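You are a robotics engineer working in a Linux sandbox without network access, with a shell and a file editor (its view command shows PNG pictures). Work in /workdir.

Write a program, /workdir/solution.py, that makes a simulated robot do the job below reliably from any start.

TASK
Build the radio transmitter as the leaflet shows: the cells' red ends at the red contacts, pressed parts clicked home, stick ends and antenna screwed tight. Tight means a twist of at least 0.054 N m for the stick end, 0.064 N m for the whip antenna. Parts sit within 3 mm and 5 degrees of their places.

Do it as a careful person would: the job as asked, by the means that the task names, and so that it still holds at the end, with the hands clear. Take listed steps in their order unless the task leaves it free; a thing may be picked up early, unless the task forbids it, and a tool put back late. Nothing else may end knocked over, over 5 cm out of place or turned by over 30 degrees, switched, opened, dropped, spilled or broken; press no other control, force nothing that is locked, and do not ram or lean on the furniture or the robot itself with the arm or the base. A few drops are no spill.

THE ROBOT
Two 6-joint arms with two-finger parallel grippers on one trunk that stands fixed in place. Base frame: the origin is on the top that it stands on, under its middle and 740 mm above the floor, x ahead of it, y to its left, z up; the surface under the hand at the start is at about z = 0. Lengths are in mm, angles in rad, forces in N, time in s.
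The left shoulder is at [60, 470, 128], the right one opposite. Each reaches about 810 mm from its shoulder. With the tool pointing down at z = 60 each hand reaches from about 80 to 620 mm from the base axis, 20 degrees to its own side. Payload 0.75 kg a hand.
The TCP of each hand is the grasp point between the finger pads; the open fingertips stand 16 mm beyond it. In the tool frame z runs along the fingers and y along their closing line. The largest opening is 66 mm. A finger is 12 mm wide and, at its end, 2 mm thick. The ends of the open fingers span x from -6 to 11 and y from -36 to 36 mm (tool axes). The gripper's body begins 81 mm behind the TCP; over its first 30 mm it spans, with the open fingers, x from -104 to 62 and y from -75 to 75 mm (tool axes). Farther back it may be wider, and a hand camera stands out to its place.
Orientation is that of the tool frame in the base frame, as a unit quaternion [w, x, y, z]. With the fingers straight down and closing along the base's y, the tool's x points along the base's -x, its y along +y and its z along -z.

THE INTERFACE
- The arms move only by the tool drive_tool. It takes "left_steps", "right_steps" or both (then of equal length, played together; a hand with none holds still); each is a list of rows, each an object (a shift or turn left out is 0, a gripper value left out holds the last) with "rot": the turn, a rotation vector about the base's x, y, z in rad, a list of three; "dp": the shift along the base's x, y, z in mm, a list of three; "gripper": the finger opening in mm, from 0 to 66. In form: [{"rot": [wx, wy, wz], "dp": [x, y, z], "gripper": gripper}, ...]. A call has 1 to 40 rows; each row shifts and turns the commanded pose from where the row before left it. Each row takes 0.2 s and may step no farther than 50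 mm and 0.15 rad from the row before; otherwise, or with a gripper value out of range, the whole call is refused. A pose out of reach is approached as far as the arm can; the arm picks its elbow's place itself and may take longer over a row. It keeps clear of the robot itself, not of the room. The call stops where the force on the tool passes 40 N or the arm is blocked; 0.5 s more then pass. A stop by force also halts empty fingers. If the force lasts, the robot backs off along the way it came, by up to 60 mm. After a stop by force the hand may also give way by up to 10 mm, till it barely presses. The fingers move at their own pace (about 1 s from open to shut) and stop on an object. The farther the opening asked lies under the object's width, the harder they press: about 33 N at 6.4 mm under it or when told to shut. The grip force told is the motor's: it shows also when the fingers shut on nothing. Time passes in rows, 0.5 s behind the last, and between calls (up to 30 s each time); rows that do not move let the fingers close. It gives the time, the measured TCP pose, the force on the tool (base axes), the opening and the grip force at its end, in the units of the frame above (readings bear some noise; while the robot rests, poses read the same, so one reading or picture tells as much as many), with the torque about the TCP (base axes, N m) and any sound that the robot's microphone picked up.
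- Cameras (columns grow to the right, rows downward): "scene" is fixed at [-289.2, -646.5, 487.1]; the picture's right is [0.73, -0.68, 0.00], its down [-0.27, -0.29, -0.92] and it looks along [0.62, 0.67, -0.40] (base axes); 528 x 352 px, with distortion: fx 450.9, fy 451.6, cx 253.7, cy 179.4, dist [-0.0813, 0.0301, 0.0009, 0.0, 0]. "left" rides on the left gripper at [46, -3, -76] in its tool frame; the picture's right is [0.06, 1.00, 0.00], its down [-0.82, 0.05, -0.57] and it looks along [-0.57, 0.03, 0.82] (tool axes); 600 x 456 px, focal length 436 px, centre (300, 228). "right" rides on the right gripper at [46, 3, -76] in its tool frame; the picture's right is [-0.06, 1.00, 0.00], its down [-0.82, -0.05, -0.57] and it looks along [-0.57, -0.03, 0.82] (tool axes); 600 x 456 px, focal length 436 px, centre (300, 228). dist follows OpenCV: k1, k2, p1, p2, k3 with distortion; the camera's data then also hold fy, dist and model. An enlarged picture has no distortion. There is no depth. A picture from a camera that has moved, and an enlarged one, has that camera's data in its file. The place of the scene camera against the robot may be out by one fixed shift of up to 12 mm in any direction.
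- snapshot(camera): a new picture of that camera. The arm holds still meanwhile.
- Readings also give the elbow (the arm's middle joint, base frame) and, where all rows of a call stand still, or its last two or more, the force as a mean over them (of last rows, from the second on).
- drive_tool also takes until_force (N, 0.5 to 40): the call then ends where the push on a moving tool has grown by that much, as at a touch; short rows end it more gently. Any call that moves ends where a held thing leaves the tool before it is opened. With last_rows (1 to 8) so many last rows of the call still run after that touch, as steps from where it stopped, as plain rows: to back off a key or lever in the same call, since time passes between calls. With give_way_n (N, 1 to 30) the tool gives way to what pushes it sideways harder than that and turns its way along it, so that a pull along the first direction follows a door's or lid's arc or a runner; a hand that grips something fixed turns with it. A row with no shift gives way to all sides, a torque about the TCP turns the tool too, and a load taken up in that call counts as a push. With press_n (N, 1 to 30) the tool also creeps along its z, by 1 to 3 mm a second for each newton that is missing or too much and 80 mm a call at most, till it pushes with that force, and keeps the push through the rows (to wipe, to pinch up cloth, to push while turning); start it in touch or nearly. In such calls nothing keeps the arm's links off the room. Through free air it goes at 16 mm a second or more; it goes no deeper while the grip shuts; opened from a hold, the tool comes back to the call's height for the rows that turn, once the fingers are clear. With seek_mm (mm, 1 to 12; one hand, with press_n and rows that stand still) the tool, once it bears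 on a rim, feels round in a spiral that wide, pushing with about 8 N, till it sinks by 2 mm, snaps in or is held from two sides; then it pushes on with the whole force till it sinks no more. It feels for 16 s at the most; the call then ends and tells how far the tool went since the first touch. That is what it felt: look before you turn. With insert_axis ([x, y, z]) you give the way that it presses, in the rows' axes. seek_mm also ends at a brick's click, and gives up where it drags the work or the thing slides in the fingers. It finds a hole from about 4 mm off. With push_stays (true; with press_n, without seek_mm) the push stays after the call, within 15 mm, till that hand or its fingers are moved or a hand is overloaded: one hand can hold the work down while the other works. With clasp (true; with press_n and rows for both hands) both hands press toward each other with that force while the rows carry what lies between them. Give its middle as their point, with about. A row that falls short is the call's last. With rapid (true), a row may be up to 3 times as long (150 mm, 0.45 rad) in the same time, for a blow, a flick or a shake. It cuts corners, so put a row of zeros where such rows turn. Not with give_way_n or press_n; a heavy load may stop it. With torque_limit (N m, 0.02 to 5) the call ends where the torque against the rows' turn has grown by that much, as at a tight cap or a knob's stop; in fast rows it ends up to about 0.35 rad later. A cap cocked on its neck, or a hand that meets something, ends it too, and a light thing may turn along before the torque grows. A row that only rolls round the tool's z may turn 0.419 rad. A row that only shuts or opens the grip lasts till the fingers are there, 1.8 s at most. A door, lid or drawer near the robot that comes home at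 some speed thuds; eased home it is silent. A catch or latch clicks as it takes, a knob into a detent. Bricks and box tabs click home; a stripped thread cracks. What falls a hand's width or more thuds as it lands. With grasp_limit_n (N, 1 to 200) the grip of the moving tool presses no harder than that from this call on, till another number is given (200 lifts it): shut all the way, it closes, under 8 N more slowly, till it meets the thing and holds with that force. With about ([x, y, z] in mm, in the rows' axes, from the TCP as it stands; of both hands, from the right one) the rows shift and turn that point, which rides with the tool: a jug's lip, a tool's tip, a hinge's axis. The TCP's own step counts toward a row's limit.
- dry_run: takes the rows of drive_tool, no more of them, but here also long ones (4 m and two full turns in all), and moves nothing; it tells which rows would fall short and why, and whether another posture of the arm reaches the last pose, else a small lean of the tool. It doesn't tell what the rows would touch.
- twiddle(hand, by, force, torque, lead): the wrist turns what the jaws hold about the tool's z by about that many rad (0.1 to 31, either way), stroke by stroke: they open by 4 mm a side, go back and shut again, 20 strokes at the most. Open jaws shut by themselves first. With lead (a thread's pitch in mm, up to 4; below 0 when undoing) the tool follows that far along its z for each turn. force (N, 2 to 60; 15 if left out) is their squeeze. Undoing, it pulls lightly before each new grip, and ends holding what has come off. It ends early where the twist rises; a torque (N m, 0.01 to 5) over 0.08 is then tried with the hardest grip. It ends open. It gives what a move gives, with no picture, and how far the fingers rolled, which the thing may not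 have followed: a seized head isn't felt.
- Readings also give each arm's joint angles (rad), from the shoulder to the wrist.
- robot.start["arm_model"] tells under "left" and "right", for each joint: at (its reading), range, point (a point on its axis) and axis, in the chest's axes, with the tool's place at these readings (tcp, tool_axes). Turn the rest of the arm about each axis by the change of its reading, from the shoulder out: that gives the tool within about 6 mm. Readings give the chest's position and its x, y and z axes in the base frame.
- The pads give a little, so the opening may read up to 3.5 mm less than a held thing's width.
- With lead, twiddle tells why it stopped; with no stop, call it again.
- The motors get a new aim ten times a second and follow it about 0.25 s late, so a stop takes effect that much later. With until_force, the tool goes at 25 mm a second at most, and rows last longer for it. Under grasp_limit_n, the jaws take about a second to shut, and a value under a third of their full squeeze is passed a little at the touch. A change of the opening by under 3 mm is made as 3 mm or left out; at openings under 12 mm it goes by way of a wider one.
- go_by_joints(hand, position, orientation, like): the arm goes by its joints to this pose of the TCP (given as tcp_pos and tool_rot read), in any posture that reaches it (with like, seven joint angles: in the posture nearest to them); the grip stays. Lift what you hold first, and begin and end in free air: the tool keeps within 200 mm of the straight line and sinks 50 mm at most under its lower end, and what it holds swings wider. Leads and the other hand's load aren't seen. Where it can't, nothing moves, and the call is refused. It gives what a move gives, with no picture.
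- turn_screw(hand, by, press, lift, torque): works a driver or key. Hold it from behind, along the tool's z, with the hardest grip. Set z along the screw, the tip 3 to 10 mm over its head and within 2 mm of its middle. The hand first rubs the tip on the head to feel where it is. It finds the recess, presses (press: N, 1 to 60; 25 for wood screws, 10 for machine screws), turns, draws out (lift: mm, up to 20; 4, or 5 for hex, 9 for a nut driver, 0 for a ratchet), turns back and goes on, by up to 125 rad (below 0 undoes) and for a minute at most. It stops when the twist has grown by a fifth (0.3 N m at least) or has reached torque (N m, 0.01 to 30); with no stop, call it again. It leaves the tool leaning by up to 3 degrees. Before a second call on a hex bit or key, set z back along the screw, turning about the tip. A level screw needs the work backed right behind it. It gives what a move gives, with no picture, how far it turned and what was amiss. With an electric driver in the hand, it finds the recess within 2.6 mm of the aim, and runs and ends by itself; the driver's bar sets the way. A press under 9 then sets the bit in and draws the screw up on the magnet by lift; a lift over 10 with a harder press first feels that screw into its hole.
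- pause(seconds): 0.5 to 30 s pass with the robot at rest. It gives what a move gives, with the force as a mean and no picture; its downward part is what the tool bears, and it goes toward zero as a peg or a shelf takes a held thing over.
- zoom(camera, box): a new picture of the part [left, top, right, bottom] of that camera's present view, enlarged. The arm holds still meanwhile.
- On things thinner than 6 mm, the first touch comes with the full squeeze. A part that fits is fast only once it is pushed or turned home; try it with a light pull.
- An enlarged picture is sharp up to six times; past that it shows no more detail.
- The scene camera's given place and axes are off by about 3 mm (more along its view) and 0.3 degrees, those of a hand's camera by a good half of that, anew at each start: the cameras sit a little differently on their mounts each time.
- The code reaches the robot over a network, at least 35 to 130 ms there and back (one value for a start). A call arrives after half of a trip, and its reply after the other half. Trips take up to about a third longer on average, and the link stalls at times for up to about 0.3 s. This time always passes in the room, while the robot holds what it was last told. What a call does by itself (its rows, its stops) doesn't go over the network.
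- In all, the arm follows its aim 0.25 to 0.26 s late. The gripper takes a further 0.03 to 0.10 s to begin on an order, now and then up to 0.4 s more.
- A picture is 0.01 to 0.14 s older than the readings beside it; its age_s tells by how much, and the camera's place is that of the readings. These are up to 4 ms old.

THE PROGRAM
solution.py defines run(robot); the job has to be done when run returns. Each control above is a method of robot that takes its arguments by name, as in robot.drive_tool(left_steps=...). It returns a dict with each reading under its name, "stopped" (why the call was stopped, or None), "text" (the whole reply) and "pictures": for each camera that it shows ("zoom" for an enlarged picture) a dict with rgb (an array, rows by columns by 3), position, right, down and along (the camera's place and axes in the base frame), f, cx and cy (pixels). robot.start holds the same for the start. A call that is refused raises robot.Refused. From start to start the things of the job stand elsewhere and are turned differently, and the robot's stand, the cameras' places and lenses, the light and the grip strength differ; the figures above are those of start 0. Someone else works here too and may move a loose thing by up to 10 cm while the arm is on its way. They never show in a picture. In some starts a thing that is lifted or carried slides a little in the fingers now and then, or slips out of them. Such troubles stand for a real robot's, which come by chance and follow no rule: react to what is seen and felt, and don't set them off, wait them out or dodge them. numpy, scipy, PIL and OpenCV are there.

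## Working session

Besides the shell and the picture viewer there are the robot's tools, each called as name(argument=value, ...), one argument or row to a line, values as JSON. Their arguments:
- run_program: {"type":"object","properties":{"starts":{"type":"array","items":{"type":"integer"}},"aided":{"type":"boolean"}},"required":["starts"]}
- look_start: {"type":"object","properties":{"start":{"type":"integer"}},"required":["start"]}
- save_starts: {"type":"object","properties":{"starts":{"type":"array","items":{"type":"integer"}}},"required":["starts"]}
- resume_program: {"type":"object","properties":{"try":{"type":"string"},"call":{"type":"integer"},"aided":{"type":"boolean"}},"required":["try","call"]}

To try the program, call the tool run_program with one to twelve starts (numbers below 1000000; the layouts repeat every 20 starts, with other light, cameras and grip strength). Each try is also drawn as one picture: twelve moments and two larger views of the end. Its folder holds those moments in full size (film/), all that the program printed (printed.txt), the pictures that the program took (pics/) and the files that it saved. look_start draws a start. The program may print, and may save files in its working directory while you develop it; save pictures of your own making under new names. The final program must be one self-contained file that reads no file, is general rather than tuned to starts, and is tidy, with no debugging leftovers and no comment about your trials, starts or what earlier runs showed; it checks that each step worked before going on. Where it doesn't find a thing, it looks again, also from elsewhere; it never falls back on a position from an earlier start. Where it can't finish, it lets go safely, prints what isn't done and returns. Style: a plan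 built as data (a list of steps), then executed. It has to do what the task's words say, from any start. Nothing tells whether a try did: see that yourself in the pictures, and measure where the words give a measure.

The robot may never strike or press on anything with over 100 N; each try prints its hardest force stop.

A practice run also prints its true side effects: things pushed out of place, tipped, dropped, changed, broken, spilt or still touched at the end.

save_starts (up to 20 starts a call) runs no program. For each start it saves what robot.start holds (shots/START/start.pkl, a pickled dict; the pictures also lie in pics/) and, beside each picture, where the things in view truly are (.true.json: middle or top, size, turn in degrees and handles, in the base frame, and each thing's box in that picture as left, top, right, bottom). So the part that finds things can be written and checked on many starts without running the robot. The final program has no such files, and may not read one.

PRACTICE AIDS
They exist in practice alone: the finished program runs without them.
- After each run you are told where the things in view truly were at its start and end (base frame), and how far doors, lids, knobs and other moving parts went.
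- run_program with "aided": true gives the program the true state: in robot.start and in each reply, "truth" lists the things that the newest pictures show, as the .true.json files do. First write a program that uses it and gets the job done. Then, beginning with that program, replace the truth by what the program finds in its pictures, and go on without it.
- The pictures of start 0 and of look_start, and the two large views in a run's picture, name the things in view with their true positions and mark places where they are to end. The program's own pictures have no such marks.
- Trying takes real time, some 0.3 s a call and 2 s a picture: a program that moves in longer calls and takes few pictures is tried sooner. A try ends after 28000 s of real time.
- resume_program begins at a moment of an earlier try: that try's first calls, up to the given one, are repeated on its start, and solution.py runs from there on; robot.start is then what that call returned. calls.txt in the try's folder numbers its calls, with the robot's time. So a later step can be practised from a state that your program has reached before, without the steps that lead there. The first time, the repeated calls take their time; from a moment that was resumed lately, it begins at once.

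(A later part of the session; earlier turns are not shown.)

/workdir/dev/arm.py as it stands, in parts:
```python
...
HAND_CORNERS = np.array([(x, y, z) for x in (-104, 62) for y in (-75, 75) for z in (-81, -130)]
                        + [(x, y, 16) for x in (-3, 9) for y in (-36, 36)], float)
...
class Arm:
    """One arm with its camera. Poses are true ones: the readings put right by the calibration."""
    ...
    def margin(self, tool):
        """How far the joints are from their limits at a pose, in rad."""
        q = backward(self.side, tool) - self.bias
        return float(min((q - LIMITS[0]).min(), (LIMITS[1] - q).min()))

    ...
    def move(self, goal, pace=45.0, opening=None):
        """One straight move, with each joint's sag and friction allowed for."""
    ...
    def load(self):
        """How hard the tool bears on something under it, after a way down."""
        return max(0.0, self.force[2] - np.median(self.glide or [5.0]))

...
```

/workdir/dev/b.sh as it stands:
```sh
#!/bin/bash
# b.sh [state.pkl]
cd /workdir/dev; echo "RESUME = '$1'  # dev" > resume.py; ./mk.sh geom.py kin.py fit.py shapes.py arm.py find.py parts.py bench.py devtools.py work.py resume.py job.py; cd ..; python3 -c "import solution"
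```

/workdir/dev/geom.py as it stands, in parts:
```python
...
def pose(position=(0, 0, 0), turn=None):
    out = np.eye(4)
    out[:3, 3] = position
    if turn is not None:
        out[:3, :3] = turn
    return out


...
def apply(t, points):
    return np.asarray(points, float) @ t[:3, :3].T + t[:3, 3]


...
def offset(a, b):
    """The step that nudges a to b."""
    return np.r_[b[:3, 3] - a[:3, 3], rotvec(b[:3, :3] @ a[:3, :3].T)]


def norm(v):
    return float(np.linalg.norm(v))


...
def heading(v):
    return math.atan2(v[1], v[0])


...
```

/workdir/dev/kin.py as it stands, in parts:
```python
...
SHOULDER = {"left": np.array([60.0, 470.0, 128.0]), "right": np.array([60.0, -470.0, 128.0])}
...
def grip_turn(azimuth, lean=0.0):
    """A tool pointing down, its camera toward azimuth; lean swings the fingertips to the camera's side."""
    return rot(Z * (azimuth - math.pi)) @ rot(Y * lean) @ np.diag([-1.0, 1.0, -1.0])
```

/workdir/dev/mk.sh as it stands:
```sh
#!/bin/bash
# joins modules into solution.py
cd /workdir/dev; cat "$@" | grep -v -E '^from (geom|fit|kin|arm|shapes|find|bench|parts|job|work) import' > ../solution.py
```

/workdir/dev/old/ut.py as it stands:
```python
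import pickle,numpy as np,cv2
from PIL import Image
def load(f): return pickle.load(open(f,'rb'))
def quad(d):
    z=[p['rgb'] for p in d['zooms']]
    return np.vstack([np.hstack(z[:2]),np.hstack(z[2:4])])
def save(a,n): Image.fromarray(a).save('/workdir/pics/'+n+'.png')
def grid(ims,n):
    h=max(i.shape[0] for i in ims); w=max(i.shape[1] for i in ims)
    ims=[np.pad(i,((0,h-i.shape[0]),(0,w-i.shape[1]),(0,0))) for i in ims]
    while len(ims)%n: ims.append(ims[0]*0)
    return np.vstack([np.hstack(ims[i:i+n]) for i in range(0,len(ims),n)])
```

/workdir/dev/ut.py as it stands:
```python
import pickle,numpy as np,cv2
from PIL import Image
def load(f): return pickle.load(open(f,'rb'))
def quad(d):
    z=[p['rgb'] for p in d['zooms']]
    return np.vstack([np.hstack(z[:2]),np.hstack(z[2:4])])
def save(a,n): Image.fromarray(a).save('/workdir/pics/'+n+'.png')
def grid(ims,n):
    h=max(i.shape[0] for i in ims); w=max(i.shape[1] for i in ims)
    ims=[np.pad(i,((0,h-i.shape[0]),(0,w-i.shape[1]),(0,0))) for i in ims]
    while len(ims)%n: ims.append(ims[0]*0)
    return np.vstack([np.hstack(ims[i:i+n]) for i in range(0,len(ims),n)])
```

```bash
cd /workdir; grep -v -E "down|pic |STATE" runs/035_start44/log.txt | cut -c1-170 | head -64; free -m | head -2
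```

```text
===== look round with the left hand real 0 cpu 0 sim 0
case? left 0.44 0.75 275 [331.15  84.97   0.35] -86.51
study left -1.5 0.5 0.67 521 [ 2.56 -1.18 -0.64 -1.15 -1.03 -0.41]
study left 0 0.1 0.78 609 [-0.43 -0.93 -0.87 -0.11  0.15  0.04]
study left 2.4 0.1 0.85 529 [-0.37  0.52 -0.06 -0.12  0.1   0.02]
study left -2.4 0.1 0.69 412 [ 0.79 -0.05 -1.09 -0.09 -1.3   0.02]
===== look round with the right hand real 30 cpu 1 sim 29.8
case? right 0.29 0.66 181 [358.39  85.6  -16.33] -87.8
align right [-0.41 -9.88 -0.02] [-0.92  0.57] 1.54 [ 0.   -0.71 -0.61  2.55  0.05  0.73]
===== set the case within reach real 46 cpu 3 sim 47.2
case ease -163.45 [340.43 101.44  -0.09] -87.63
case goal 240.0 5.0 180.01 10.71 12.0
case grasp 0.17 left [ -3.  -64.5  35. ] [1. 0. 0.]
case? left 0.45 0.71 291 [340.63 103.24   0.46] -88.04
hover [7. 7.] 0.8 363 [ 0.37  1.06 -1.58  0.11  0.02 -0.02] [341.   104.3   -1.12] [  0.07   0.11 -88.06]
gripped 2.7 3 [ 0.1 -2.4  6.7]
   SAID left stopped in row 10 (left hand): the force on the tool changed by as much as was asked; the commanded pose now lies on the row's line, as far along as t
case? left 0.45 0.82 333 [239.     4.71   0.5 ] 179.77
study left 1.1 0.1 0.82 515 [ 0.12  0.21  0.43 -0.24  0.31  0.07]
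study left -1.1 0.1 0.84 492 [-0.16  0.02  0.79  0.04  0.44  0.03]
case? right 0.43 0.74 317 [240.52  -0.32   2.23] -179.76
case? right 0.43 0.73 312 [240.53  -0.28   2.2 ] -179.79
study right 1.1 0.1 0.55 333 [-0.99  5.3   3.16  0.21 -2.46  0.02]
study right -1.1 0.1 0.89 573 [ 0.83  1.61  0.35  0.04 -0.39  0.08]
case ease -5.04 [228.25   9.65  -0.15] -177.79
case goal 240.0 5.0 180.01 7.71 6.0
case grasp 0.17 left [ -3.  -64.5  35. ] [1. 0. 0.]
case? left 0.45 0.83 353 [240.51   4.75  -0.22] 179.64
hover [7. 7.] 0.75 348 [ 0.29 -0.34 -1.13 -0.01  0.14  0.08] [240.8    4.4   -1.35] [  0.21   0.02 179.73]
gripped 2.7 3 [ 0.2 -1.6  6.8]
case? left 0.46 0.81 324 [239.96   1.68  -0.28] 179.38
study left 1.1 0.1 0.86 549 [-0.   -0.46  0.38 -0.08  0.11  0.06]
study left -1.1 0.1 0.79 468 [-0.12  0.44  0.41  0.11  0.19  0.01]
case? right 0.39 0.83 338 [227.2    6.25   0.29] -178.13
case? right 0.42 0.79 329 [227.17   6.41  -0.06] -178.16
study right 1.1 0.1 0.84 614 [-0.43  3.37 -0.23  0.05  0.15  0.13]
study right -1.1 0.1 0.88 560 [ 0.45 -0.75 -0.22  0.06 -0.02  0.1 ]
case ease -7.22 [226.37   7.94  -0.23] -178.39
case goal 240.0 5.0 180.01 7.71 6.0
case grasp 0.16 left [ -3.  -64.5  35. ] [1. 0. 0.]
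case? left 0.49 0.8 342 [240.17   1.79  -0.51] 179.32
hover [7. 7.] 0.73 337 [-0.06 -0.56 -1.05  0.01  0.08  0.06] [240.11   1.23  -1.57] [  0.13  -0.02 179.37]
gripped 2.7 3 [-0.2 -1.   7.3]
case? left 0.44 0.84 333 [240.45   5.09  -0.55] -179.99
study left 1.1 0.1 0.83 527 [ 0.42 -0.15  0.23 -0.08  0.05  0.01]
study left -1.1 0.1 0.85 498 [ 0.27  0.17  0.45  0.04  0.19 -0.04]
case? right 0.35 0.86 352 [226.85  10.62  -0.03] -177.7
case? right 0.42 0.79 335 [226.91  10.88   0.07] -177.72
study right 1.1 0.1 0.84 593 [-0.22  1.79 -0.18 -0.   -0.01  0.  ]
study right -1.1 0.1 0.88 571 [ 0.06 -0.45 -0.1  -0.   -0.03  0.06]
case ease -7.56 [225.97  11.66  -0.25] -177.66
case goal 240.0 5.0 180.01 7.71 6.0
case grasp 0.16 left [ -3.  -64.5  35. ] [1. 0. 0.]
case? left 0.48 0.81 355 [241.07   5.37  -0.93] -179.98
hover [7. 7.] 0.76 355 [-0.23 -0.15 -0.74  0.11  0.12  0.04] [240.83   5.21  -1.67] [  -0.18    0.17 -179.94]
gripped 2.7 3 [-0.4  0.9  5.1]
case? left 0.44 0.82 334 [238.37   3.78  -0.61] 179.37
study left 1.1 0.1 0.87 547 [ 0.01 -0.45  0.26 -0.1   0.05 -0.01]
study left -1.1 0.1 0.8 498 [-0.13  0.53  0.31  0.1   0.1   0.  ]
case? right 0.39 0.84 347 [223.41   9.4    0.39] -178.31
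case? right 0.44 0.79 333 [223.23   9.72   0.19] -178.33
study right 1.1 0.1 0.83 575 [-0.01  0.64 -0.2  -0.    0.   -0.03]
study right -1.1 0.1 0.88 568 [ 0.19 -0.08  0.25  0.03 -0.    0.06]
TROUBLE set the case within reach the case can't be brought within reach
               total        used        free      shared  buff/cache   available
Mem:            3984         336        3074          13         801        3648
```

View /workdir/runs/035_start44/film.png

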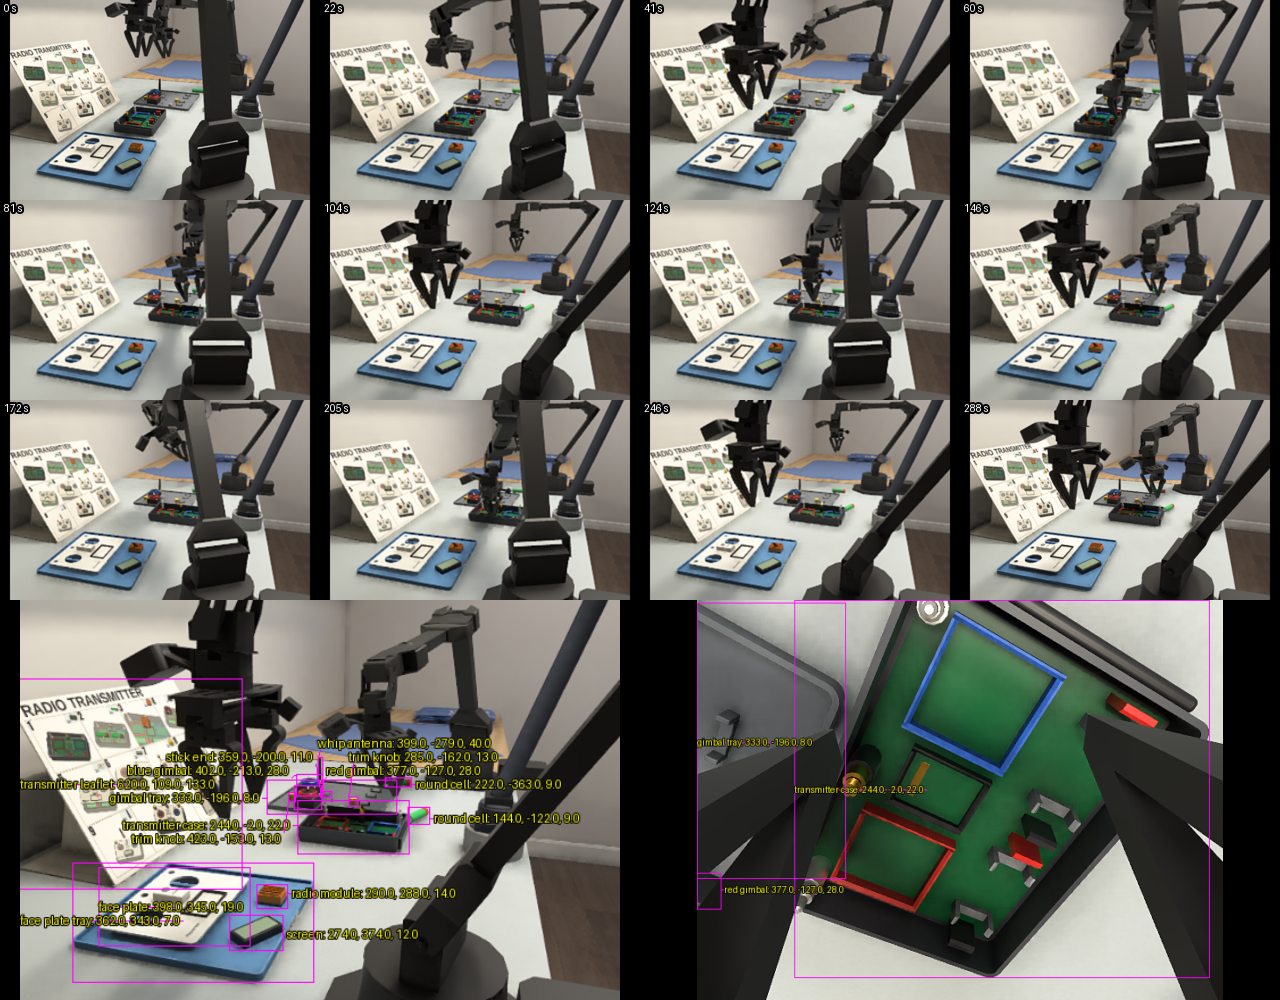

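```bash
cd /workdir; awk '/===== first stick end/,0' runs/035_start49/log.txt | grep -v -E "  down|  press|STATE" | cut -c1-190 | sed -n '18,100p'; ls runs/035_start49 | tail -22 | tr '\n' ' '
```

```text
   painted [1.]
      pic 87
      pic 88
ends [0.203] [ 328.53 -288.2     5.95] 89.33
lean grasp 16.0 0.18
spot 0.76 [ 330.   -282.09    9.85]
hover [7. 7.] 0.88 100 [ 0.8  -0.01  0.    0.    0.    0.11] [ 329.33 -288.21    5.95] [ 0.    0.   89.45]
      pic 89
gripped 10.6 12 [-0.2 -2.   5.4]
   SAID right stopped in row 4 (right hand): the force on the tool changed by as much as was asked; the commanded pose now lies on the row's line, as far along as t
set down [-0.39 -0.    6.53 -0.07  0.49 -0.17] [0.6 0.4 0.2] stopped in row 4 (right hand): the force on the tool changed by as much as was asked; the commanded pose now lies on the row's li
inspect stick end 0.0 [ 329.52 -288.02    0.  ] [ 0.83  0.05  0.03  0.03  0.78  0.75  0.01 -0.03 -0.03  0.75] 0.83 115 [ 328.08 -290.82    5.27] [ 0.   -0.03  1.22]
      pic 90
   painted [1.]
choose 0.42 12 [-2.12  2.12 23.  ] [ 0.71 -0.71  0.  ] [-0.38 -0.92  0.  ] pick alone 0.36
hover [7. 7.] 0.64 117 [-0.05  0.3  -0.09 -0.01  0.1  -0.35] [ 328.02 -290.52    5.19] [-0.01  0.07  0.87]
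      pic 91
gripped 10.6 12 [2.2 0.4 5.8]
in hand 0.86 83 [-0.04  0.01 -1.7  -0.14  0.   -0.01] [ 2.71  0.03 21.49] 10.6
      pic 92
sight [0.83] 319 [-0.55  0.66  0.59 -0.1  -0.16  0.09]
      pic 93
in hand 0.81 75 [ 0.26 -0.   -0.48 -0.04  0.03  0.06] [ 2.98  0.03 21.01] 10.6
      pic 94
sight [0.8] 269 [-0.22  0.06 -0.08 -0.05 -0.08 -0.06]
      pic 95
   aim [ -0.95   0.12 -18.41  -0.92   0.8   -0.  ]
pressed 1.53 []
sight [0.86] 391 [ 0.23 -0.08  0.3  -0.01 -0.08  0.12]
      pic 96
regrip 11.0 [-0.59  0.06 -1.34  0.92 -0.55 -0.45]
   twist 1.8 0.01 [303.1  -37.73  61.35] [-2.6 -4.2  8.1] 10.8
   twist 3.6 0.06 [307.94 -39.52  61.06] [ 2.1  4.5 12.3] 10.8
   twist 5.4 0.07 [304.78 -42.89  60.39] [-1.2 -3.1  5.9] 10.8
sight [0.88] 408 [ 0.03 -0.12  0.01 -0.07 -0.03  0.03]
      pic 97
regrip 10.8 [-0.36 -1.08 -1.9   1.12 -0.61 -0.18]
   twist 7.2 0.06 [303.46 -37.82  61.28] [-2.1 -3.3  5.6] 10.8
   twist 9.0 0.02 [308.35 -40.21  60.76] [2.7 4.7 9. ] 10.8
   twist 10.8 0.07 [304.91 -43.19  60.34] [-0.1  0.9  7.1] 10.8
sight [0.88] 415 [ 0.11  0.26 -0.01 -0.01 -0.05 -0.  ]
      pic 98
regrip 10.9 [ 0.38 -0.34 -2.26  0.93 -0.83  0.22]
   twist 12.6 0.05 [303.8  -38.57  60.68] [-0.1  0.5  7. ] 10.8
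   twist 13.95 -0.01 [306.72 -39.3   60.41] [1.1 1.8 8.4] 10.8
   twist 15.3 0.04 [306.89 -41.96  60.04] [0.8 0.8 6.7] 10.8
   twist 16.22 -0.03 [304.65 -42.35  59.86] [ 3.7  7.4 10.1] 10.8
sight [0.89] 404 [-0.13 -0.13 -0.25 -0.01 -0.04 -0.02]
      pic 99
regrip 10.8 [ 0.08  0.41 -0.71  1.32 -0.9  -0.19]
   twist 17.57 -0.03 [302.13 -39.3   61.69] [-2.4 -5.4  7.5] 10.8
   twist 18.92 0.08 [305.23 -39.23  61.11] [-2.5 -5.3  4.9] 11.0
   twist 20.27 0.01 [305.48 -40.73  59.08] [3.3 6.5 9.6] 10.9
   twist 21.62 0.01 [304.13 -42.05  56.97] [4.9 6.4 5.4] 11.0
sight [0.85] 385 [ 0.04 -0.11 -0.19 -0.02 -0.03 -0.06]
      pic 100
regrip 11.0 [ 1.26  0.62  3.07  1.47 -0.99 -0.24]
   twist 22.97 0.08 [301.99 -38.57  63.81] [3.5 6.7 6.3] 11.4
   twist 24.32 0.09 [305.14 -40.36  60.58] [3.9 5.9 5.1] 11.0
   twist 25.67 0.06 [300.79 -39.82  59.11] [3.3 5.7 5.9] 10.6
   SAID right stopped in row 7 (right hand): the held thing left the tool; the commanded pose is now the measured one
TROUBLE first stick end the stick end slipped out of the fingers
case? right 0.61 0.92 209 [253.27 -28.82   0.13] 177.49
case ease 39.64 [253.27 -28.82   0.13] 177.49
sight [0.85] 392 [ 1.08 -0.25 -0.17 -0.09 -0.18 -0.16]
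      pic 101
regrip 11.2 [ 0.4   0.52 -1.75  0.18 -0.1   0.13]
   twist 27.02 0.17 [298.94 -48.02  59.1 ] [0.8 2.3 5.4] 11.2
tight? 27.02 0.06 0.07
   twist 28.37 0.18 [302.31 -51.62  58.26] [-2.6 -4.5  4.5] 10.7
tight? 28.37 0.06 0.11
sight [0.86] 347 [-0.35  0.46  0.28 -0.08 -0.01  0.09]
      pic 102
set 0.87 167 [-0.02 -0.07 -0.15 -0.21 -0.24  0.05]
      pic 103
===== second stick end real 1892 cpu 196 sim 894.9
case? right 0.62 0.92 205 [253.33 -28.97   0.3 ] 177.48
candidates 33.0 [(0.91, 0.0, array([251., -77.])), (0.84, 0.0, array([204., -46.])), (0.79, 0.0, array([253., -47.])), (0.86, 6, array([276.,   5.])), (0.84, 6, array([ 299., -101.])), (0.83
inspect stick end 0.0 [250.86 -77.31  36.  ] [ 0.56  0.33  0.    0.01  0.16  0.4   0.32 -0.06 -0.05  0.12  0.4   0.34] 0.59 78 [253.69 -49.36  42.8 ] [ 4.22 -0.74 -2.72]
      pic 104
   painted [1.]
choose 0.32 12 [ 2.77 -1.15 23.  ] [-0.92  0.38  0.  ] [-1.  0.  0.] pick alone 0.36
hover [7. 7.] 0.25 47 [ 0.47  0.51 -0.15  0.52 -1.5  -0.3 ] [254.16 -48.86  42.65] [ 4.77 -2.24 -2.97]
o109_hover.jpg o110_inspect.jpg o111_end.jpg o112_end.jpg o113_hover.jpg pics printed.txt solution.py state_0.pkl state_1.pkl state_10.pkl state_11.pkl state_12.pkl state_13.pkl state_2.pkl state_3.pkl state_4.pkl state_5.pkl state_6.pkl state_7.pkl state_8.pkl state_9.pkl 
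```

```bash
cd /workdir; awk '/===== second stick end/,0' runs/035_start49/log.txt | grep -v -E "  press|STATE" | cut -c1-170 | sed -n '10,42p'; cat dev/sheet.py; cd dev; python3 sheet.py ../runs/035_start49 3 0.7 102 104 110 111 112 113
```

```text
TROUBLE second stick end the stick end has moved
case? right 0.61 0.89 193 [253.41 -28.69   0.28] 177.52
case ease 39.76 [253.41 -28.69   0.28] 177.52
candidates 0.0 [(1.01, 0.0, array([ 544., -133.])), (0.74, 0.0, array([ 401., -305.])), (1.04, 6, array([ 306., -115.])), (0.86, 6, array([ 199., -310.]))]
inspect stick end 6 [ 306.19 -115.25    3.  ] [0.94 0.78 0.45 0.1  0.94 0.88 0.72 0.43 0.09 0.88] 0.94 100 [ 305.65 -113.42    3.  ] [ 0.    0.   10.62]
      pic 106
   painted [1.]
      pic 107
      pic 108
ends [0.44, 0.005] [ 305.16 -113.39    0.  ] 10.62
lean grasp -10.0 0.1
spot 0.71 [ 330. -252.    0.]
hover [1.2 1.2] 0.95 100 [-0.18 -0.13  0.    0.    0.   -0.12] [ 304.98 -113.52    0.  ] [ 0.   0.  10.5]
      pic 109
   down 22 [-0.65  0.45  0.78  0.18 -0.28  0.3 ] [1.1 1.6 4.1] 1.0
   down 13 [-0.6   0.14  0.67  0.27 -0.16  0.34] [-0.9 -0.5  6.7] 3.6
   down 7 [-0.74  0.91  6.38  0.51 -0.2   0.47] [-4.7 -6.  20.2] 17.1
TROUBLE second stick end the fingers met something beside the stick end
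case? right 0.61 0.9 204 [253.44 -29.08   0.44] 177.54
case ease 39.89 [253.44 -29.08   0.44] 177.54
candidates 0.0 [(1.01, 0.0, array([ 545., -135.])), (0.76, 0.0, array([ 401., -306.])), (1.08, 6, array([ 304., -113.])), (0.84, 6, array([ 201., -317.]))]
inspect stick end 6 [ 304.01 -112.58    3.  ] [0.95 0.29 0.55 0.09 0.95 0.89 0.23 0.52 0.05 0.89] 0.95 100 [ 305.39 -113.44    3.  ] [ 0.    0.   10.64]
      pic 110
   painted [1.]
      pic 111
      pic 112
ends [0.444, 0.008] [ 305.03 -113.5     0.  ] 10.64
lean grasp -10.0 0.1
spot 0.71 [ 330. -252.    0.]
hover [1.2 1.2] 0.91 100 [ 0.02 -0.1   0.    0.    0.   -0.08] [ 305.05 -113.6     0.  ] [ 0.    0.   10.57]
      pic 113
   down 22 [ 0.49  0.27  1.08  0.38 -0.31  0.12] [0.7 1.  2.7] 0.0
   down 13 [ 0.52 -0.4   0.48  0.35 -0.39  0.17] [0.7 1.3 3.5] 0.1
import sys,glob,cv2,numpy as np
from ut import grid
d=sys.argv[1]; n=int(sys.argv[2]); sc=float(sys.argv[3]); ims=[]
for k in sys.argv[4:]:
    for f in sorted(glob.glob(f'{d}/o{int(k):03d}_*.jpg') if k.isdigit() else glob.glob(f'{d}/{k}')):
        im=cv2.resize(cv2.imread(f),None,fx=sc,fy=sc,interpolation=cv2.INTER_AREA); cv2.putText(im,f.split('/')[-1][:-4],(4,14),0,.5,(0,0,255),1); ims.append(im)
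cv2.imwrite('/workdir/pics/a.png',grid(ims,n))
```

View /workdir/pics/a.png

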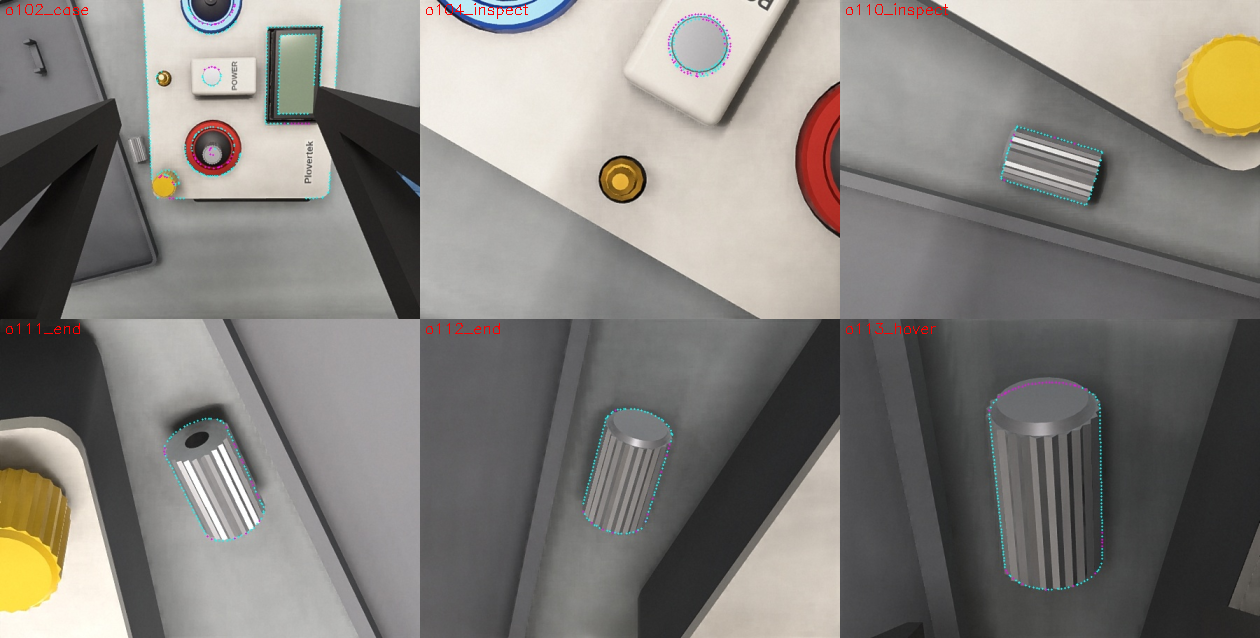

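```bash
cd /workdir; awk '/===== blue gimbal/,/===== face/' runs/035_start47/log.txt | grep -v -E "  press|STATE|  down" | cut -c1-170 | paste -sd' ' | sed 's/  */ /g; s/ pic \([0-9]*\) / #\1\n/g'
```

```text
===== blue gimbal real 330 cpu 20 sim 319.2 candidates 0.0 [(0.65, 0.0, array([ 413., -242.]))] inspect blue gimbal 0.0 [ 412.93 -242.19 3. ] [0.85 0.04 0.85 0.79 0.02 0.79] 0.85 204 [ 411.41 -241.43 5.34] [-0. -0. 2.09] #42
painted [1. 0.86] choose 0.26 45.8 [-6.87 -0. 25.76] [0.97 0. 0.25] [1. 0. 0.] pick alone 0.23 hover [6.96 7. ] 0.84 344 [-0.21 -0.27 0. 0.02 -0.22 -0.08] [ 411.2 -241.69 5.34] [ 0.01 -0.23 2.01] #43
gripped 45.0 45.8 [ 0.4 -0.5 5.1] in hand 0.3 133 [ -5.07 0.03 2.98 -0.75 -20.68 -0.46] [-4.45 0.06 29.47] 38.4 #44
TROUBLE blue gimbal the blue gimbal can't be made out between the fingers case? left 0.55 0.75 341 [257.14 -19.87 0.38] 179.9 case ease 27.07 [257.14 -19.87 0.38] 179.9 in hand 0.43 185 [ 0.4 -0.24 8.15 -0.15 3.35 -0.23] [ 1.01 -0.21 34.64] 38.4 #45
sight [0.71] 462 [-0.4 -0.87 -0.41 -0.11 -0.07 0.31] #46
in hand 0.47 220 [-0.25 -0.09 0.12 0.12 -0.43 -0.14] [ 0.76 -0.29 34.76] 38.4 #47
sight [0.7] 426 [-0.11 -0.02 -0.23 -0.03 -0.04 -0.03] #48
aim [ 0.01 0.21 -14.64 -0.33 -3.06 -0.08] in hand 0.45 214 [ 0.67 0.05 -0.2 0.07 1.42 -0.5 ] [ 1.44 -0.24 34.56] 38.4 #49
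sight [0.74] 467 [-0.28 -0.52 0.04 -0.1 -0.01 0.29] #50
in hand 0.57 259 [ -6.3 0.36 6.72 -1. -10.18 1.21] [-4.87 0.12 41.29] 38.4 #51
sight [0.78] 500 [ 0.22 0. 0.21 0.02 0.03 -0.05] #52
aim [ 1.13 -0.93 -11.88 -1.76 9.29 1.48] in hand 0.55 270 [ 0.03 -0.02 0.06 -0.01 0.08 0.08] [-4.84 0.1 41.35] 38.4 #53
sight [0.73] 486 [-0.02 0.01 -0.07 -0. 0.05 0.01] #54
in hand 0.65 317 [ 0.14 0.01 0. -0.01 0.25 -0.06] [-4.7 0.12 41.35] 38.4 #55
sight [0.63 0.63 0.63] 436 [ 0.2 -0.11 -0.41 0.05 0.06 0.04] #56
aim [ -0.56 0.57 -14.96 -0.04 -0.13 -0.02] pressed -1.25 [] sight [0.69] 618 [-0.04 0.51 0.86 0. -0.07 -0.03] #57
set 0.64 331 [ 1.73 -0.91 -0.31 -1.94 -4.02 -0.49] #58
===== face plate real 410 cpu 25 sim 390.0
```

```bash
cd /workdir/dev; python3 sheet.py ../runs/035_start47 3 0.7 43 44 45 51 55 58
```

```text
(no output)
```

View /workdir/pics/a.png

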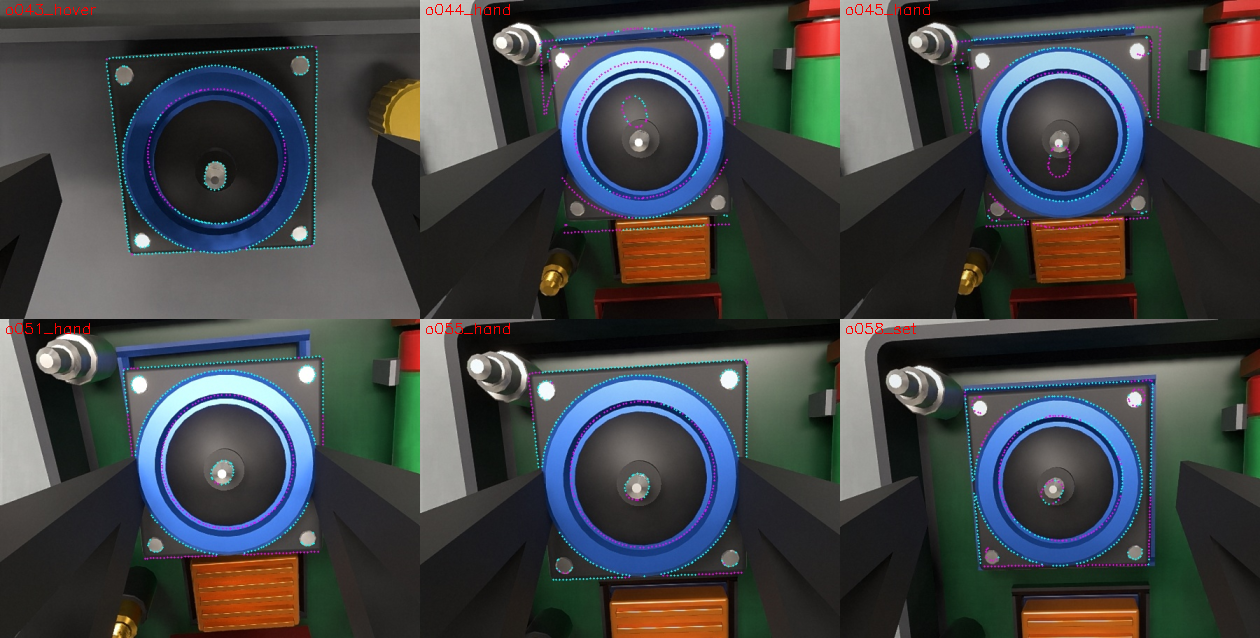

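```bash
cd /workdir; awk '/===== second trim/,/===== first stick/' runs/035_start45/log.txt | grep -v -E "  press|STATE|pic " | cut -c1-190 | head -26; awk '/===== second cell/,/===== radio/' runs/035_start48/log.txt | grep -v -E "  press|STATE|pic " | cut -c1-190 | head -14; grep -rh "robot's body" runs/03[0-5]*/log.txt | wc -l; cat runs/034_start3/solution.py | tail -32
```

```text
===== second trim knob real 1117 cpu 119 sim 469.2
candidates 0.0 [(0.68, 0.0, array([ 171., -331.])), (0.64, 0.0, array([ 399., -171.])), (0.71, 8.5, array([ 171., -331.])), (0.55, 8.5, array([ 399., -171.]))]
inspect trim knob 0.0 [ 171.34 -330.98    3.  ] [0.09 0.79 0.09 0.17 0.75 0.16] 0.79 104 [ 169.46 -334.56    1.51] [-0.01 -0.01  3.82]
   painted [0.96]
choose 0.35 17 [-2.63 -6.34 18.76] [0.37 0.9  0.25] [-0. -1.  0.] pick alone 0.36
hover [7. 7.] 0.83 205 [-0.74 -0.54 -2.89 -0.04  0.06 -4.01] [ 168.72 -335.1    -1.39] [-0.04  0.05 -0.19]
   SAID right right hand out of reach, approached as far as the arm can: row 1 (row 1: the arm would meet the robot's body; short by 18.0 mm and 0.07 rad)
   down 15 [ 2.22  2.33 18.08 -0.14  0.05  4.47] [-0.7  1.   2.9] 0.1
   SAID right right hand out of reach, approached as far as the arm can: row 1 (row 1: the arm would meet the robot's body; short by 13.0 mm and 0.0 rad)
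   down 5 [ 2.05  2.3  27.9  -0.12  0.17  4.35] [-1.5 -0.1  3.4] 0.6
   SAID right right hand out of reach, approached as far as the arm can: row 1 (row 1: the arm would meet the robot's body; short by 16.0 mm and 0.0 rad)
   down 0 [ 2.04  2.28 32.85 -0.13  0.17  4.35] [-1.1  0.2  3.3] 0.5
gripped 0.0 17 [ 3.   1.  -1.1]
TROUBLE second trim knob the fingers missed the trim knob
case? right 0.66 0.95 208 [251.79 -22.8    0.23] 179.64
case ease 22.23 [251.79 -22.8    0.23] 179.64
candidates 0.0 [(0.64, 0.0, array([ 400., -169.])), (0.63, 0.0, array([ 172., -331.])), (0.64, 8.5, array([ 172., -331.])), (0.58, 8.5, array([ 400., -169.]))]
inspect trim knob 0.0 [ 399.81 -169.42    3.  ] [0.39 0.02 0.39 0.34 0.02 0.37 0.36 0.3  0.01 0.02 0.37 0.24] 0.39 67 [ 399.61 -170.66    2.24] [-0.01  0.    0.86]
inspect trim knob 0.0 [ 172.4  -331.15    3.  ] [0.09 0.79 0.05 0.07 0.75 0.05] 0.79 108 [ 169.37 -335.2     0.54] [ 0.    0.   -5.97]
   painted [0.97]
choose 0.35 17 [ 2.63  6.34 18.76] [-0.37 -0.9   0.25] [0. 1. 0.] pick alone 0.36
hover [7. 7.] 0.73 175 [ 0.38 -0.08 -1.56  0.09  0.08  2.61] [ 169.75 -335.28   -1.02] [ 0.09  0.09 -3.36]
   down 15 [ 0.52 -0.55 -0.5   0.05  0.16 -0.7 ] [1.5 0.7 2.2] 0.0
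   down 5 [-0.24 -0.54  0.71  0.13  0.18 -0.46] [ 1.5 -0.9  3.1] 0.0
   down 0 [-0.91 -0.01  0.39  0.15  0.14 -0.47] [0.8 0.8 3. ] 0.0
gripped 15.7 17 [1.5 0.6 3.8]
===== second cell real 165 cpu 10 sim 160.6
candidates 0.0 [(0.68, 9, array([ 110., -267.]))]
inspect cell 9 [ 109.5  -266.86    3.  ] [0.95 0.12 0.09 0.86 0.16 0.38] 0.95 106 [ 104.51 -266.77   -1.6 ] [-0.05  0.05 89.15]
   painted [0.92 0.94]
choose 0.07 17.7 [-0.87 -0.   18.76] [0.97 0.   0.25] [1. 0. 0.] pick alone 0.12
hover [7. 7.] 0.86 121 [ 0.1  -0.44  0.29 -0.38  0.01  0.04] [ 104.6  -267.2    -1.31] [-0.34  0.35 89.19]
   down 15 [-0.49  0.3   0.27 -0.11 -0.22  0.35] [-0.3  0.6  3. ] 1.1
   down 5 [ 0.01  0.2   2.36 -0.09 -0.29  0.25] [-0.6  1.1  3.5] 1.6
   SAID right right hand out of reach, approached as far as the arm can: row 1 (row 1: the arm would meet the robot's body; short by 7.0 mm and 0.0 rad)
   down 0 [ 0.04  0.25  7.13 -0.07 -0.3   0.25] [-1.2  1.1  3.6] 1.7
gripped 16.7 17.7 [-0.7  0.1  4.6]
in hand 0.79 116 [ 0.95 -0.53 -0.24 -0.5  -0.9   0.1 ] [-4.78 -0.62 25.02] 16.7
sight [0.66] 315 [-0.23  0.23  0.    0.13  0.06 -0.03]
   down 36 [-1.06 -1.37 -1.5  -0.19  0.38  0.06] [-2.8 -7.  -1.1] 0.0
18
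            for k, read, found in ((k, *sighting) for k, series in zip(columns, self.sightings) for sighting in series):
                tool, axes, points = chain(self.side, read + waist + values[:6])
                eye = tool @ nudge(self.read_mount, values[6:12])
                case, own = eye @ found.at, tool[:3, :3].T
                slope = np.zeros((6, len(doubt)))
                slope[:, :6] = np.c_[np.cross(axes, case[:3, 3] - points), axes].T
                slope[:3, 6:9] = own.T
                slope[:, 9:12] = np.c_[np.cross(own, case[:3, 3] - eye[:3, 3]), own].T
                slope[[2, 0, 1, 5], [12, k, k + 1, k + 2]] = -1
                miss = offset(case, flat(*values[k:k + 2], values[12], values[k + 2]))
                trust = loosen(in_axes(found.weights, eye), 0.3, 0.12)
                trust /= 1 + max(0.0, miss @ trust @ miss / 20 - 1) * (stage > 2)
                weights += slope.T @ trust @ slope
                pull += slope.T @ trust @ miss
            values += np.linalg.solve(weights, pull)
        self.bias, self.mount = waist + values[:6], nudge(self.read_mount, values[6:12])
        return flat(*values[-3:-1], values[12], values[-1])
import re
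def run(robot):
    arm = Arm(robot, "right"); out = []
    arm.move(pose((280, -100, 150), grip_turn(math.pi / 2)))
    for y, z in ((0, 40), (0, 130), (-60, 40), (-120, 40), (40, 60), (0, 230)):
        for az in range(8):
            for lean in (-0.25, 0, 0.25, 0.6):
                goal = pose((290, y, z), grip_turn(az * math.pi / 4, lean))
                if arm.margin(goal) < 0: continue
                step = offset(arm.tool, goal)
                rows = [{"dp": list(step[:3]), "rot": list(step[3:])}] + [{"dp": [-10, 0, 0]}] * 20
                try: text = robot.dry_run(right_steps=rows)["text"]
                except robot.Refused as e: text = "refused " + str(e)
                out.append((y, z, az, lean, text))
    pickle.dump(out, open("dry.pkl", "wb")); print(out[0][4][:600]); print(out[20][4][:600])
```

```bash
cd /workdir/dev; cat > dry2.py <<'E'
import re
def run(robot):
    arm = Arm(robot, "right"); out = []
    for hd in (0.0, 0.8, 1.2):
        u = np.array([math.cos(hd), math.sin(hd), 0])
        arm.move(pose(SHOULDER["right"] + 300 * u, grip_turn(hd + math.pi)))
        for z in (15, 60, 130):
            for az in range(-3, 4):
                for lean in (-0.25, 0, 0.25, 0.6):
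                    goal = pose(SHOULDER["right"] * (1, 1, 0) + 300 * u + z * Z, grip_turn(hd + math.pi + az * 0.95, lean))
                    if arm.margin(goal) < 0: continue
                    step = offset(arm.tool, goal)
                    rows = [{"dp": list(step[:3]), "rot": list(step[3:])}] + [{"dp": list(-8 * u)}] * 24
                    try: text = robot.dry_run(right_steps=rows)["text"]
                    except robot.Refused as e: text = "refused " + str(e)
                    out.append((goal, u, az, lean, text))
    pickle.dump(out, open("dry.pkl", "wb"))
E
./mk.sh geom.py kin.py fit.py shapes.py arm.py dry2.py; cd ..; python3 -c "import solution"
```

```text
(no output)
```

run_program(
  starts=[3],
)

```text
start 3: the program ran to its end; ended at 16 s after 237 calls; force stops 0; side effects: none; picture: runs/036_start3/film.png
truly, at the start (base frame, mm): transmitter case middle [340.0, 18.0, 22.0], turned -111.0 degrees; red gimbal middle [372.0, -186.0, 28.0], turned -90.0 degrees; blue gimbal middle [289.0, -328.0, 28.0], turned -78.0 degrees; face plate middle [322.0, 282.0, 19.0], turned -104.0 degrees; screen middle [223.0, 354.0, 12.0], turned -104.0 degrees; radio module middle [195.0, 293.0, 14.0], turned -38.0 degrees; stick end middle [268.0, -179.0, 12.0], turned 109.0 degrees; trim knob middle [299.0, -120.0, 8.0], turned -11.0 degrees; stick end middle [302.0, -222.0, 16.0], turned -90.0 degrees; trim knob middle [165.0, -366.0, 8.0], turned -44.0 degrees; whip antenna middle [372.0, -332.0, 40.0], turned -90.0 degrees; transmitter leaflet middle [561.0, 34.0, 133.0], turned -94.0 degrees; gimbal tray middle [302.0, -252.0, 8.0], turned -90.0 degrees; face plate tray middle [287.0, 291.0, 7.0], turned -104.0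 degrees
truly, at the end (base frame, mm): transmitter case middle [340.0, 18.0, 22.0], turned -111.0 degrees; red gimbal middle [372.0, -186.0, 28.0], turned -90.0 degrees; blue gimbal middle [289.0, -328.0, 28.0], turned -78.0 degrees; face plate middle [322.0, 282.0, 19.0], turned -104.0 degrees; screen middle [223.0, 354.0, 12.0], turned -104.0 degrees; radio module middle [195.0, 293.0, 14.0], turned -38.0 degrees; stick end middle [268.0, -179.0, 12.0], turned 109.0 degrees; trim knob middle [299.0, -120.0, 8.0], turned -11.0 degrees; round cell middle [203.0, -178.0, 15.0], turned 76.0 degrees; stick end middle [302.0, -222.0, 16.0], turned -90.0 degrees; trim knob middle [165.0, -366.0, 8.0], turned -44.0 degrees; whip antenna middle [372.0, -332.0, 40.0], turned -90.0 degrees; gimbal tray middle [302.0, -252.0, 8.0], turned -90.0 degrees; transmitter leaflet middle [561.0, 34.0, 133.0], turned -94.0 degrees; face plate tray middle [287.0, 291.0, 7.0], turned -104.0 degrees
```

```bash
cd /workdir/dev; ./b.sh; python3 - <<'E'
import pickle,re
from arm import *
d=pickle.load(open('../runs/036_start3/dry.pkl','rb'))
S=SHOULDER['right']; tab={}
data=[]
for goal,u,az,lean,t in d:
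    m=re.findall(r'row (\d+): ([^\n]*)',t)
    if not m: r='ok'; n=26
    else:
        n,b=int(m[0][0]),m[0][1]
        s=re.search(r'short by ([\d.]+)',b)
        r='%d%s'%(300-8*(n-1),'B' if 'body' in b else 'j' if 'joint' in b else '?')
        if 'body' in b and n>1: data.append((pose(-8*(n-1)*u)@goal,1)); 
    if n>1: data.append((pose(-8*(n-2)*u)@goal,0))
    tab.setdefault((round(heading(u),1),int(goal[2,3]),lean),{})[az]=r
for k in sorted(tab): print(k,' '.join('%5s'%tab[k].get(a,'-') for a in range(-3,4)))
pickle.dump(data,open('dry2.pkl','wb'))
E
```

```text
(0.0, 15, -0.25)  132B  164B  172B  180B  172B  164B  132B
(0.0, 15, 0)  140B  172B  172B  132B  172B  164B  148B
(0.0, 15, 0.25)  188B  172B  164B  124B  164B  172B  188B
(0.0, 15, 0.6)  260B  196B  148B  116B  148B  196B  260B
(0.0, 60, -0.25)  124B  148B  164B  124B  156B  156B  124B
(0.0, 60, 0)  132B  156B  156B  124B  148B  156B  132B
(0.0, 60, 0.25)  148B  156B  148B  124B  148B  156B  148B
(0.0, 60, 0.6)  212B  172B  148B  124B  148B  164B  212B
(0.0, 130, -0.25)    ok    ok    ok    ok    ok    ok    ok
(0.0, 130, 0)    ok    ok    ok    ok    ok    ok    ok
(0.0, 130, 0.25)    ok    ok    ok    ok    ok    ok    ok
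(0.0, 130, 0.6)  116B    ok    ok    ok    ok  108B  116B
(0.8, 15, -0.25)  108B  164B  180B  180B  180B  164B  124B
(0.8, 15, 0)  140B  172B  172B  132B  164B  172B  140B
(0.8, 15, 0.25)  180B  172B  164B  116B  156B  172B  196B
(0.8, 15, 0.6)  260B  196B  148B  108B  140B  204B  252B
(0.8, 60, -0.25)  108B  148B  156B  124B  156B  156B  124B
(0.8, 60, 0)  116B  156B  156B  116B  148B  156B  124B
(0.8, 60, 0.25)  140B  156B  148B  116B  140B  156B  140B
(0.8, 60, 0.6)  204B  172B  148B  116B  140B  204B  212B
(0.8, 130, -0.25)    ok    ok    ok    ok    ok    ok    ok
(0.8, 130, 0)    ok    ok    ok    ok    ok    ok    ok
(0.8, 130, 0.25)    ok    ok    ok    ok    ok    ok    ok
(0.8, 130, 0.6)  108B    ok    ok    ok    ok  204B  148B
(1.2, 15, -0.25)  116B     -     -  172B  172B  156B  124B
(1.2, 15, 0)  140B  156B  164B  124B  156B  156B  140B
(1.2, 15, 0.25)  188B  164B  156B  116B  228B     -  204B
(1.2, 15, 0.6)  252B  188B  148B  108B     -     -     -
(1.2, 60, -0.25)  116B     -     -  116B  148B  148B  116B
(1.2, 60, 0)  116B  140B  148B  116B  140B  148B  124B
(1.2, 60, 0.25)  140B  148B  140B  108B  228B     -  140B
(1.2, 60, 0.6)  204B  164B  140B  116B     -     -     -
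(1.2, 130, -0.25)    ok     -     -    ok    ok    ok    ok
(1.2, 130, 0)    ok    ok    ok    ok    ok    ok    ok
(1.2, 130, 0.25)    ok    ok    ok    ok  228B     -  132B
(1.2, 130, 0.6)  108B    ok    ok    ok     -     -     -
```

```bash
cd /workdir/dev; python3 - <<'E'
import pickle
from arm import *
data=pickle.load(open('dry2.pkl','rb')); S=SHOULDER['right']
lab=np.array([b for _,b in data])
for name,P in (('corners',HAND_CORNERS),('box',np.array([(x,y,z) for x in (-104,-20,62) for y in (-75,0,75) for z in (-81,-130)]+[(0,y,16) for y in (-36,36)],float)),
   ('box2',np.array([(x,y,z) for x in (-104,-20,62) for y in (-75,0,75) for z in (-81,-130,-170)]+[(0,y,16) for y in (-36,36)],float))):
    res=[]
    W=np.array([apply(t,P) for t,_ in data]); r=np.linalg.norm(W[...,:2]-S[:2],axis=-1); z=W[...,2]
    for H in range(100,260,10):
        c=np.where(z<H,r,1e3).min(1)
        R=np.sort(c[lab==1])[int(0.93*lab.sum())]
        res.append((np.mean((R-c[lab==0]).clip(0)),H,R,np.sort(c[lab==1])[-12:].round()))
    for x in sorted(res,key=lambda x:x[0])[:3]: print(name,x)
E
```

```text
corners (np.float64(20.38819023290906), 100, np.float64(142.95422363415997), array([ 143.,  192.,  192., 1000., 1000., 1000., 1000., 1000., 1000., 1000., 1000., 1000.]))
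corners (np.float64(22.04112924887739), 110, np.float64(142.95422363415997), array([ 143.,  144.,  192., 1000., 1000., 1000., 1000., 1000., 1000., 1000., 1000., 1000.]))
corners (np.float64(29.75500097280714), 130, np.float64(123.44327230981203), array([123., 127., 130., 130., 130., 135., 135., 144., 148., 173., 192., 192.]))
box (np.float64(22.81599083720936), 100, np.float64(145.8579719192169), array([ 146.,  197.,  197., 1000., 1000., 1000., 1000., 1000., 1000., 1000., 1000., 1000.]))
box (np.float64(25.058221638254086), 110, np.float64(145.8579719192169), array([ 146.,  146.,  197., 1000., 1000., 1000., 1000., 1000., 1000., 1000., 1000., 1000.]))
box (np.float64(30.91693368011249), 170, np.float64(110.48051467099071), array([110., 111., 111., 111., 118., 118., 119., 130., 135., 144., 144., 197.]))
box2 (np.float64(23.29850730930011), 100, np.float64(145.8579719192169), array([ 146.,  197.,  197., 1000., 1000., 1000., 1000., 1000., 1000., 1000., 1000., 1000.]))
box2 (np.float64(25.540738110344833), 110, np.float64(145.8579719192169), array([ 146.,  146.,  197., 1000., 1000., 1000., 1000., 1000., 1000., 1000., 1000., 1000.]))
box2 (np.float64(32.24394471557845), 170, np.float64(110.48051467099071), array([110., 111., 111., 111., 118., 118., 119., 130., 135., 144., 144., 197.]))
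```

```bash
cd /workdir/dev; python3 - <<'E'
import pickle
from arm import *
from scipy.optimize import minimize
data=pickle.load(open('dry2.pkl','rb')); S=SHOULDER['right']
data=[(t,b) for t,b in data if heading(t[:3,3]-S)<1.0]
lab=np.array([b for _,b in data]); T=np.array([t for t,_ in data])
# a few balls on the hand against an upright capsule
def clear(p):
    R,H=p[:2]; out=[]
    for x,y,z,r in p[2:].reshape(-1,4):
        for s in (1,-1):
            w=T[:,:3,:3]@np.array([x,s*y,z])+T[:,:3,3]
            out.append(np.hypot(np.linalg.norm(w[:,:2]-S[:2],axis=1),np.maximum(w[:,2]-H,0))-R-r)
    return np.min(out,0)
def cost(p):
    c=clear(p); return np.sum(np.where(lab==1,np.maximum(c,0)*3,np.maximum(-c,0))**1.2)+abs(p[0]-110)*0.1
best=None; rng=np.random.default_rng(0)
for k in range(6):
    p0=np.array([110,50, 40,50,-90,10, -80,0,-120,10, 0,30,0,10],float)+rng.normal(0,8,14)
    r=minimize(cost,p0,method='Powell')
    if best is None or r.fun<best.fun: best=r
print(best.fun,best.x.round()); c=clear(best.x); print(np.sort(c[lab==1])[-8:].round(),np.sort(c[lab==0])[:12].round())
# simple: the hand's corners, distance to a dome
W=np.array([apply(t,HAND_CORNERS) for t in T])
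for H in (0,30,50,70,90):
    c=np.hypot(np.linalg.norm(W[...,:2]-S[:2],axis=-1),np.maximum(W[...,2]-H,0)).min(1)
    print(H,np.percentile(c[lab==1],[0,10,50,90,97,100]).round())
E
```

```text
1382.4833594984236 [ 132.   43.    2.   31.  -87.   26.   -2.  -28. -165.   64.    1.   30.  -35.   13.]
[ 2.  3.  3.  3.  8. 25. 29. 60.] [-24. -14. -14.  -9.  -9.  -9.  -9.  -8.  -7.  -7.  -7.  -7.]
0 [ 88. 104. 122. 137. 147. 193.]
30 [ 68.  83. 113. 124. 134. 173.]
50 [ 59.  74. 107. 121. 130. 161.]
70 [ 53.  60.  98. 117. 130. 151.]
90 [ 44.  52.  90. 114. 130. 143.]
```

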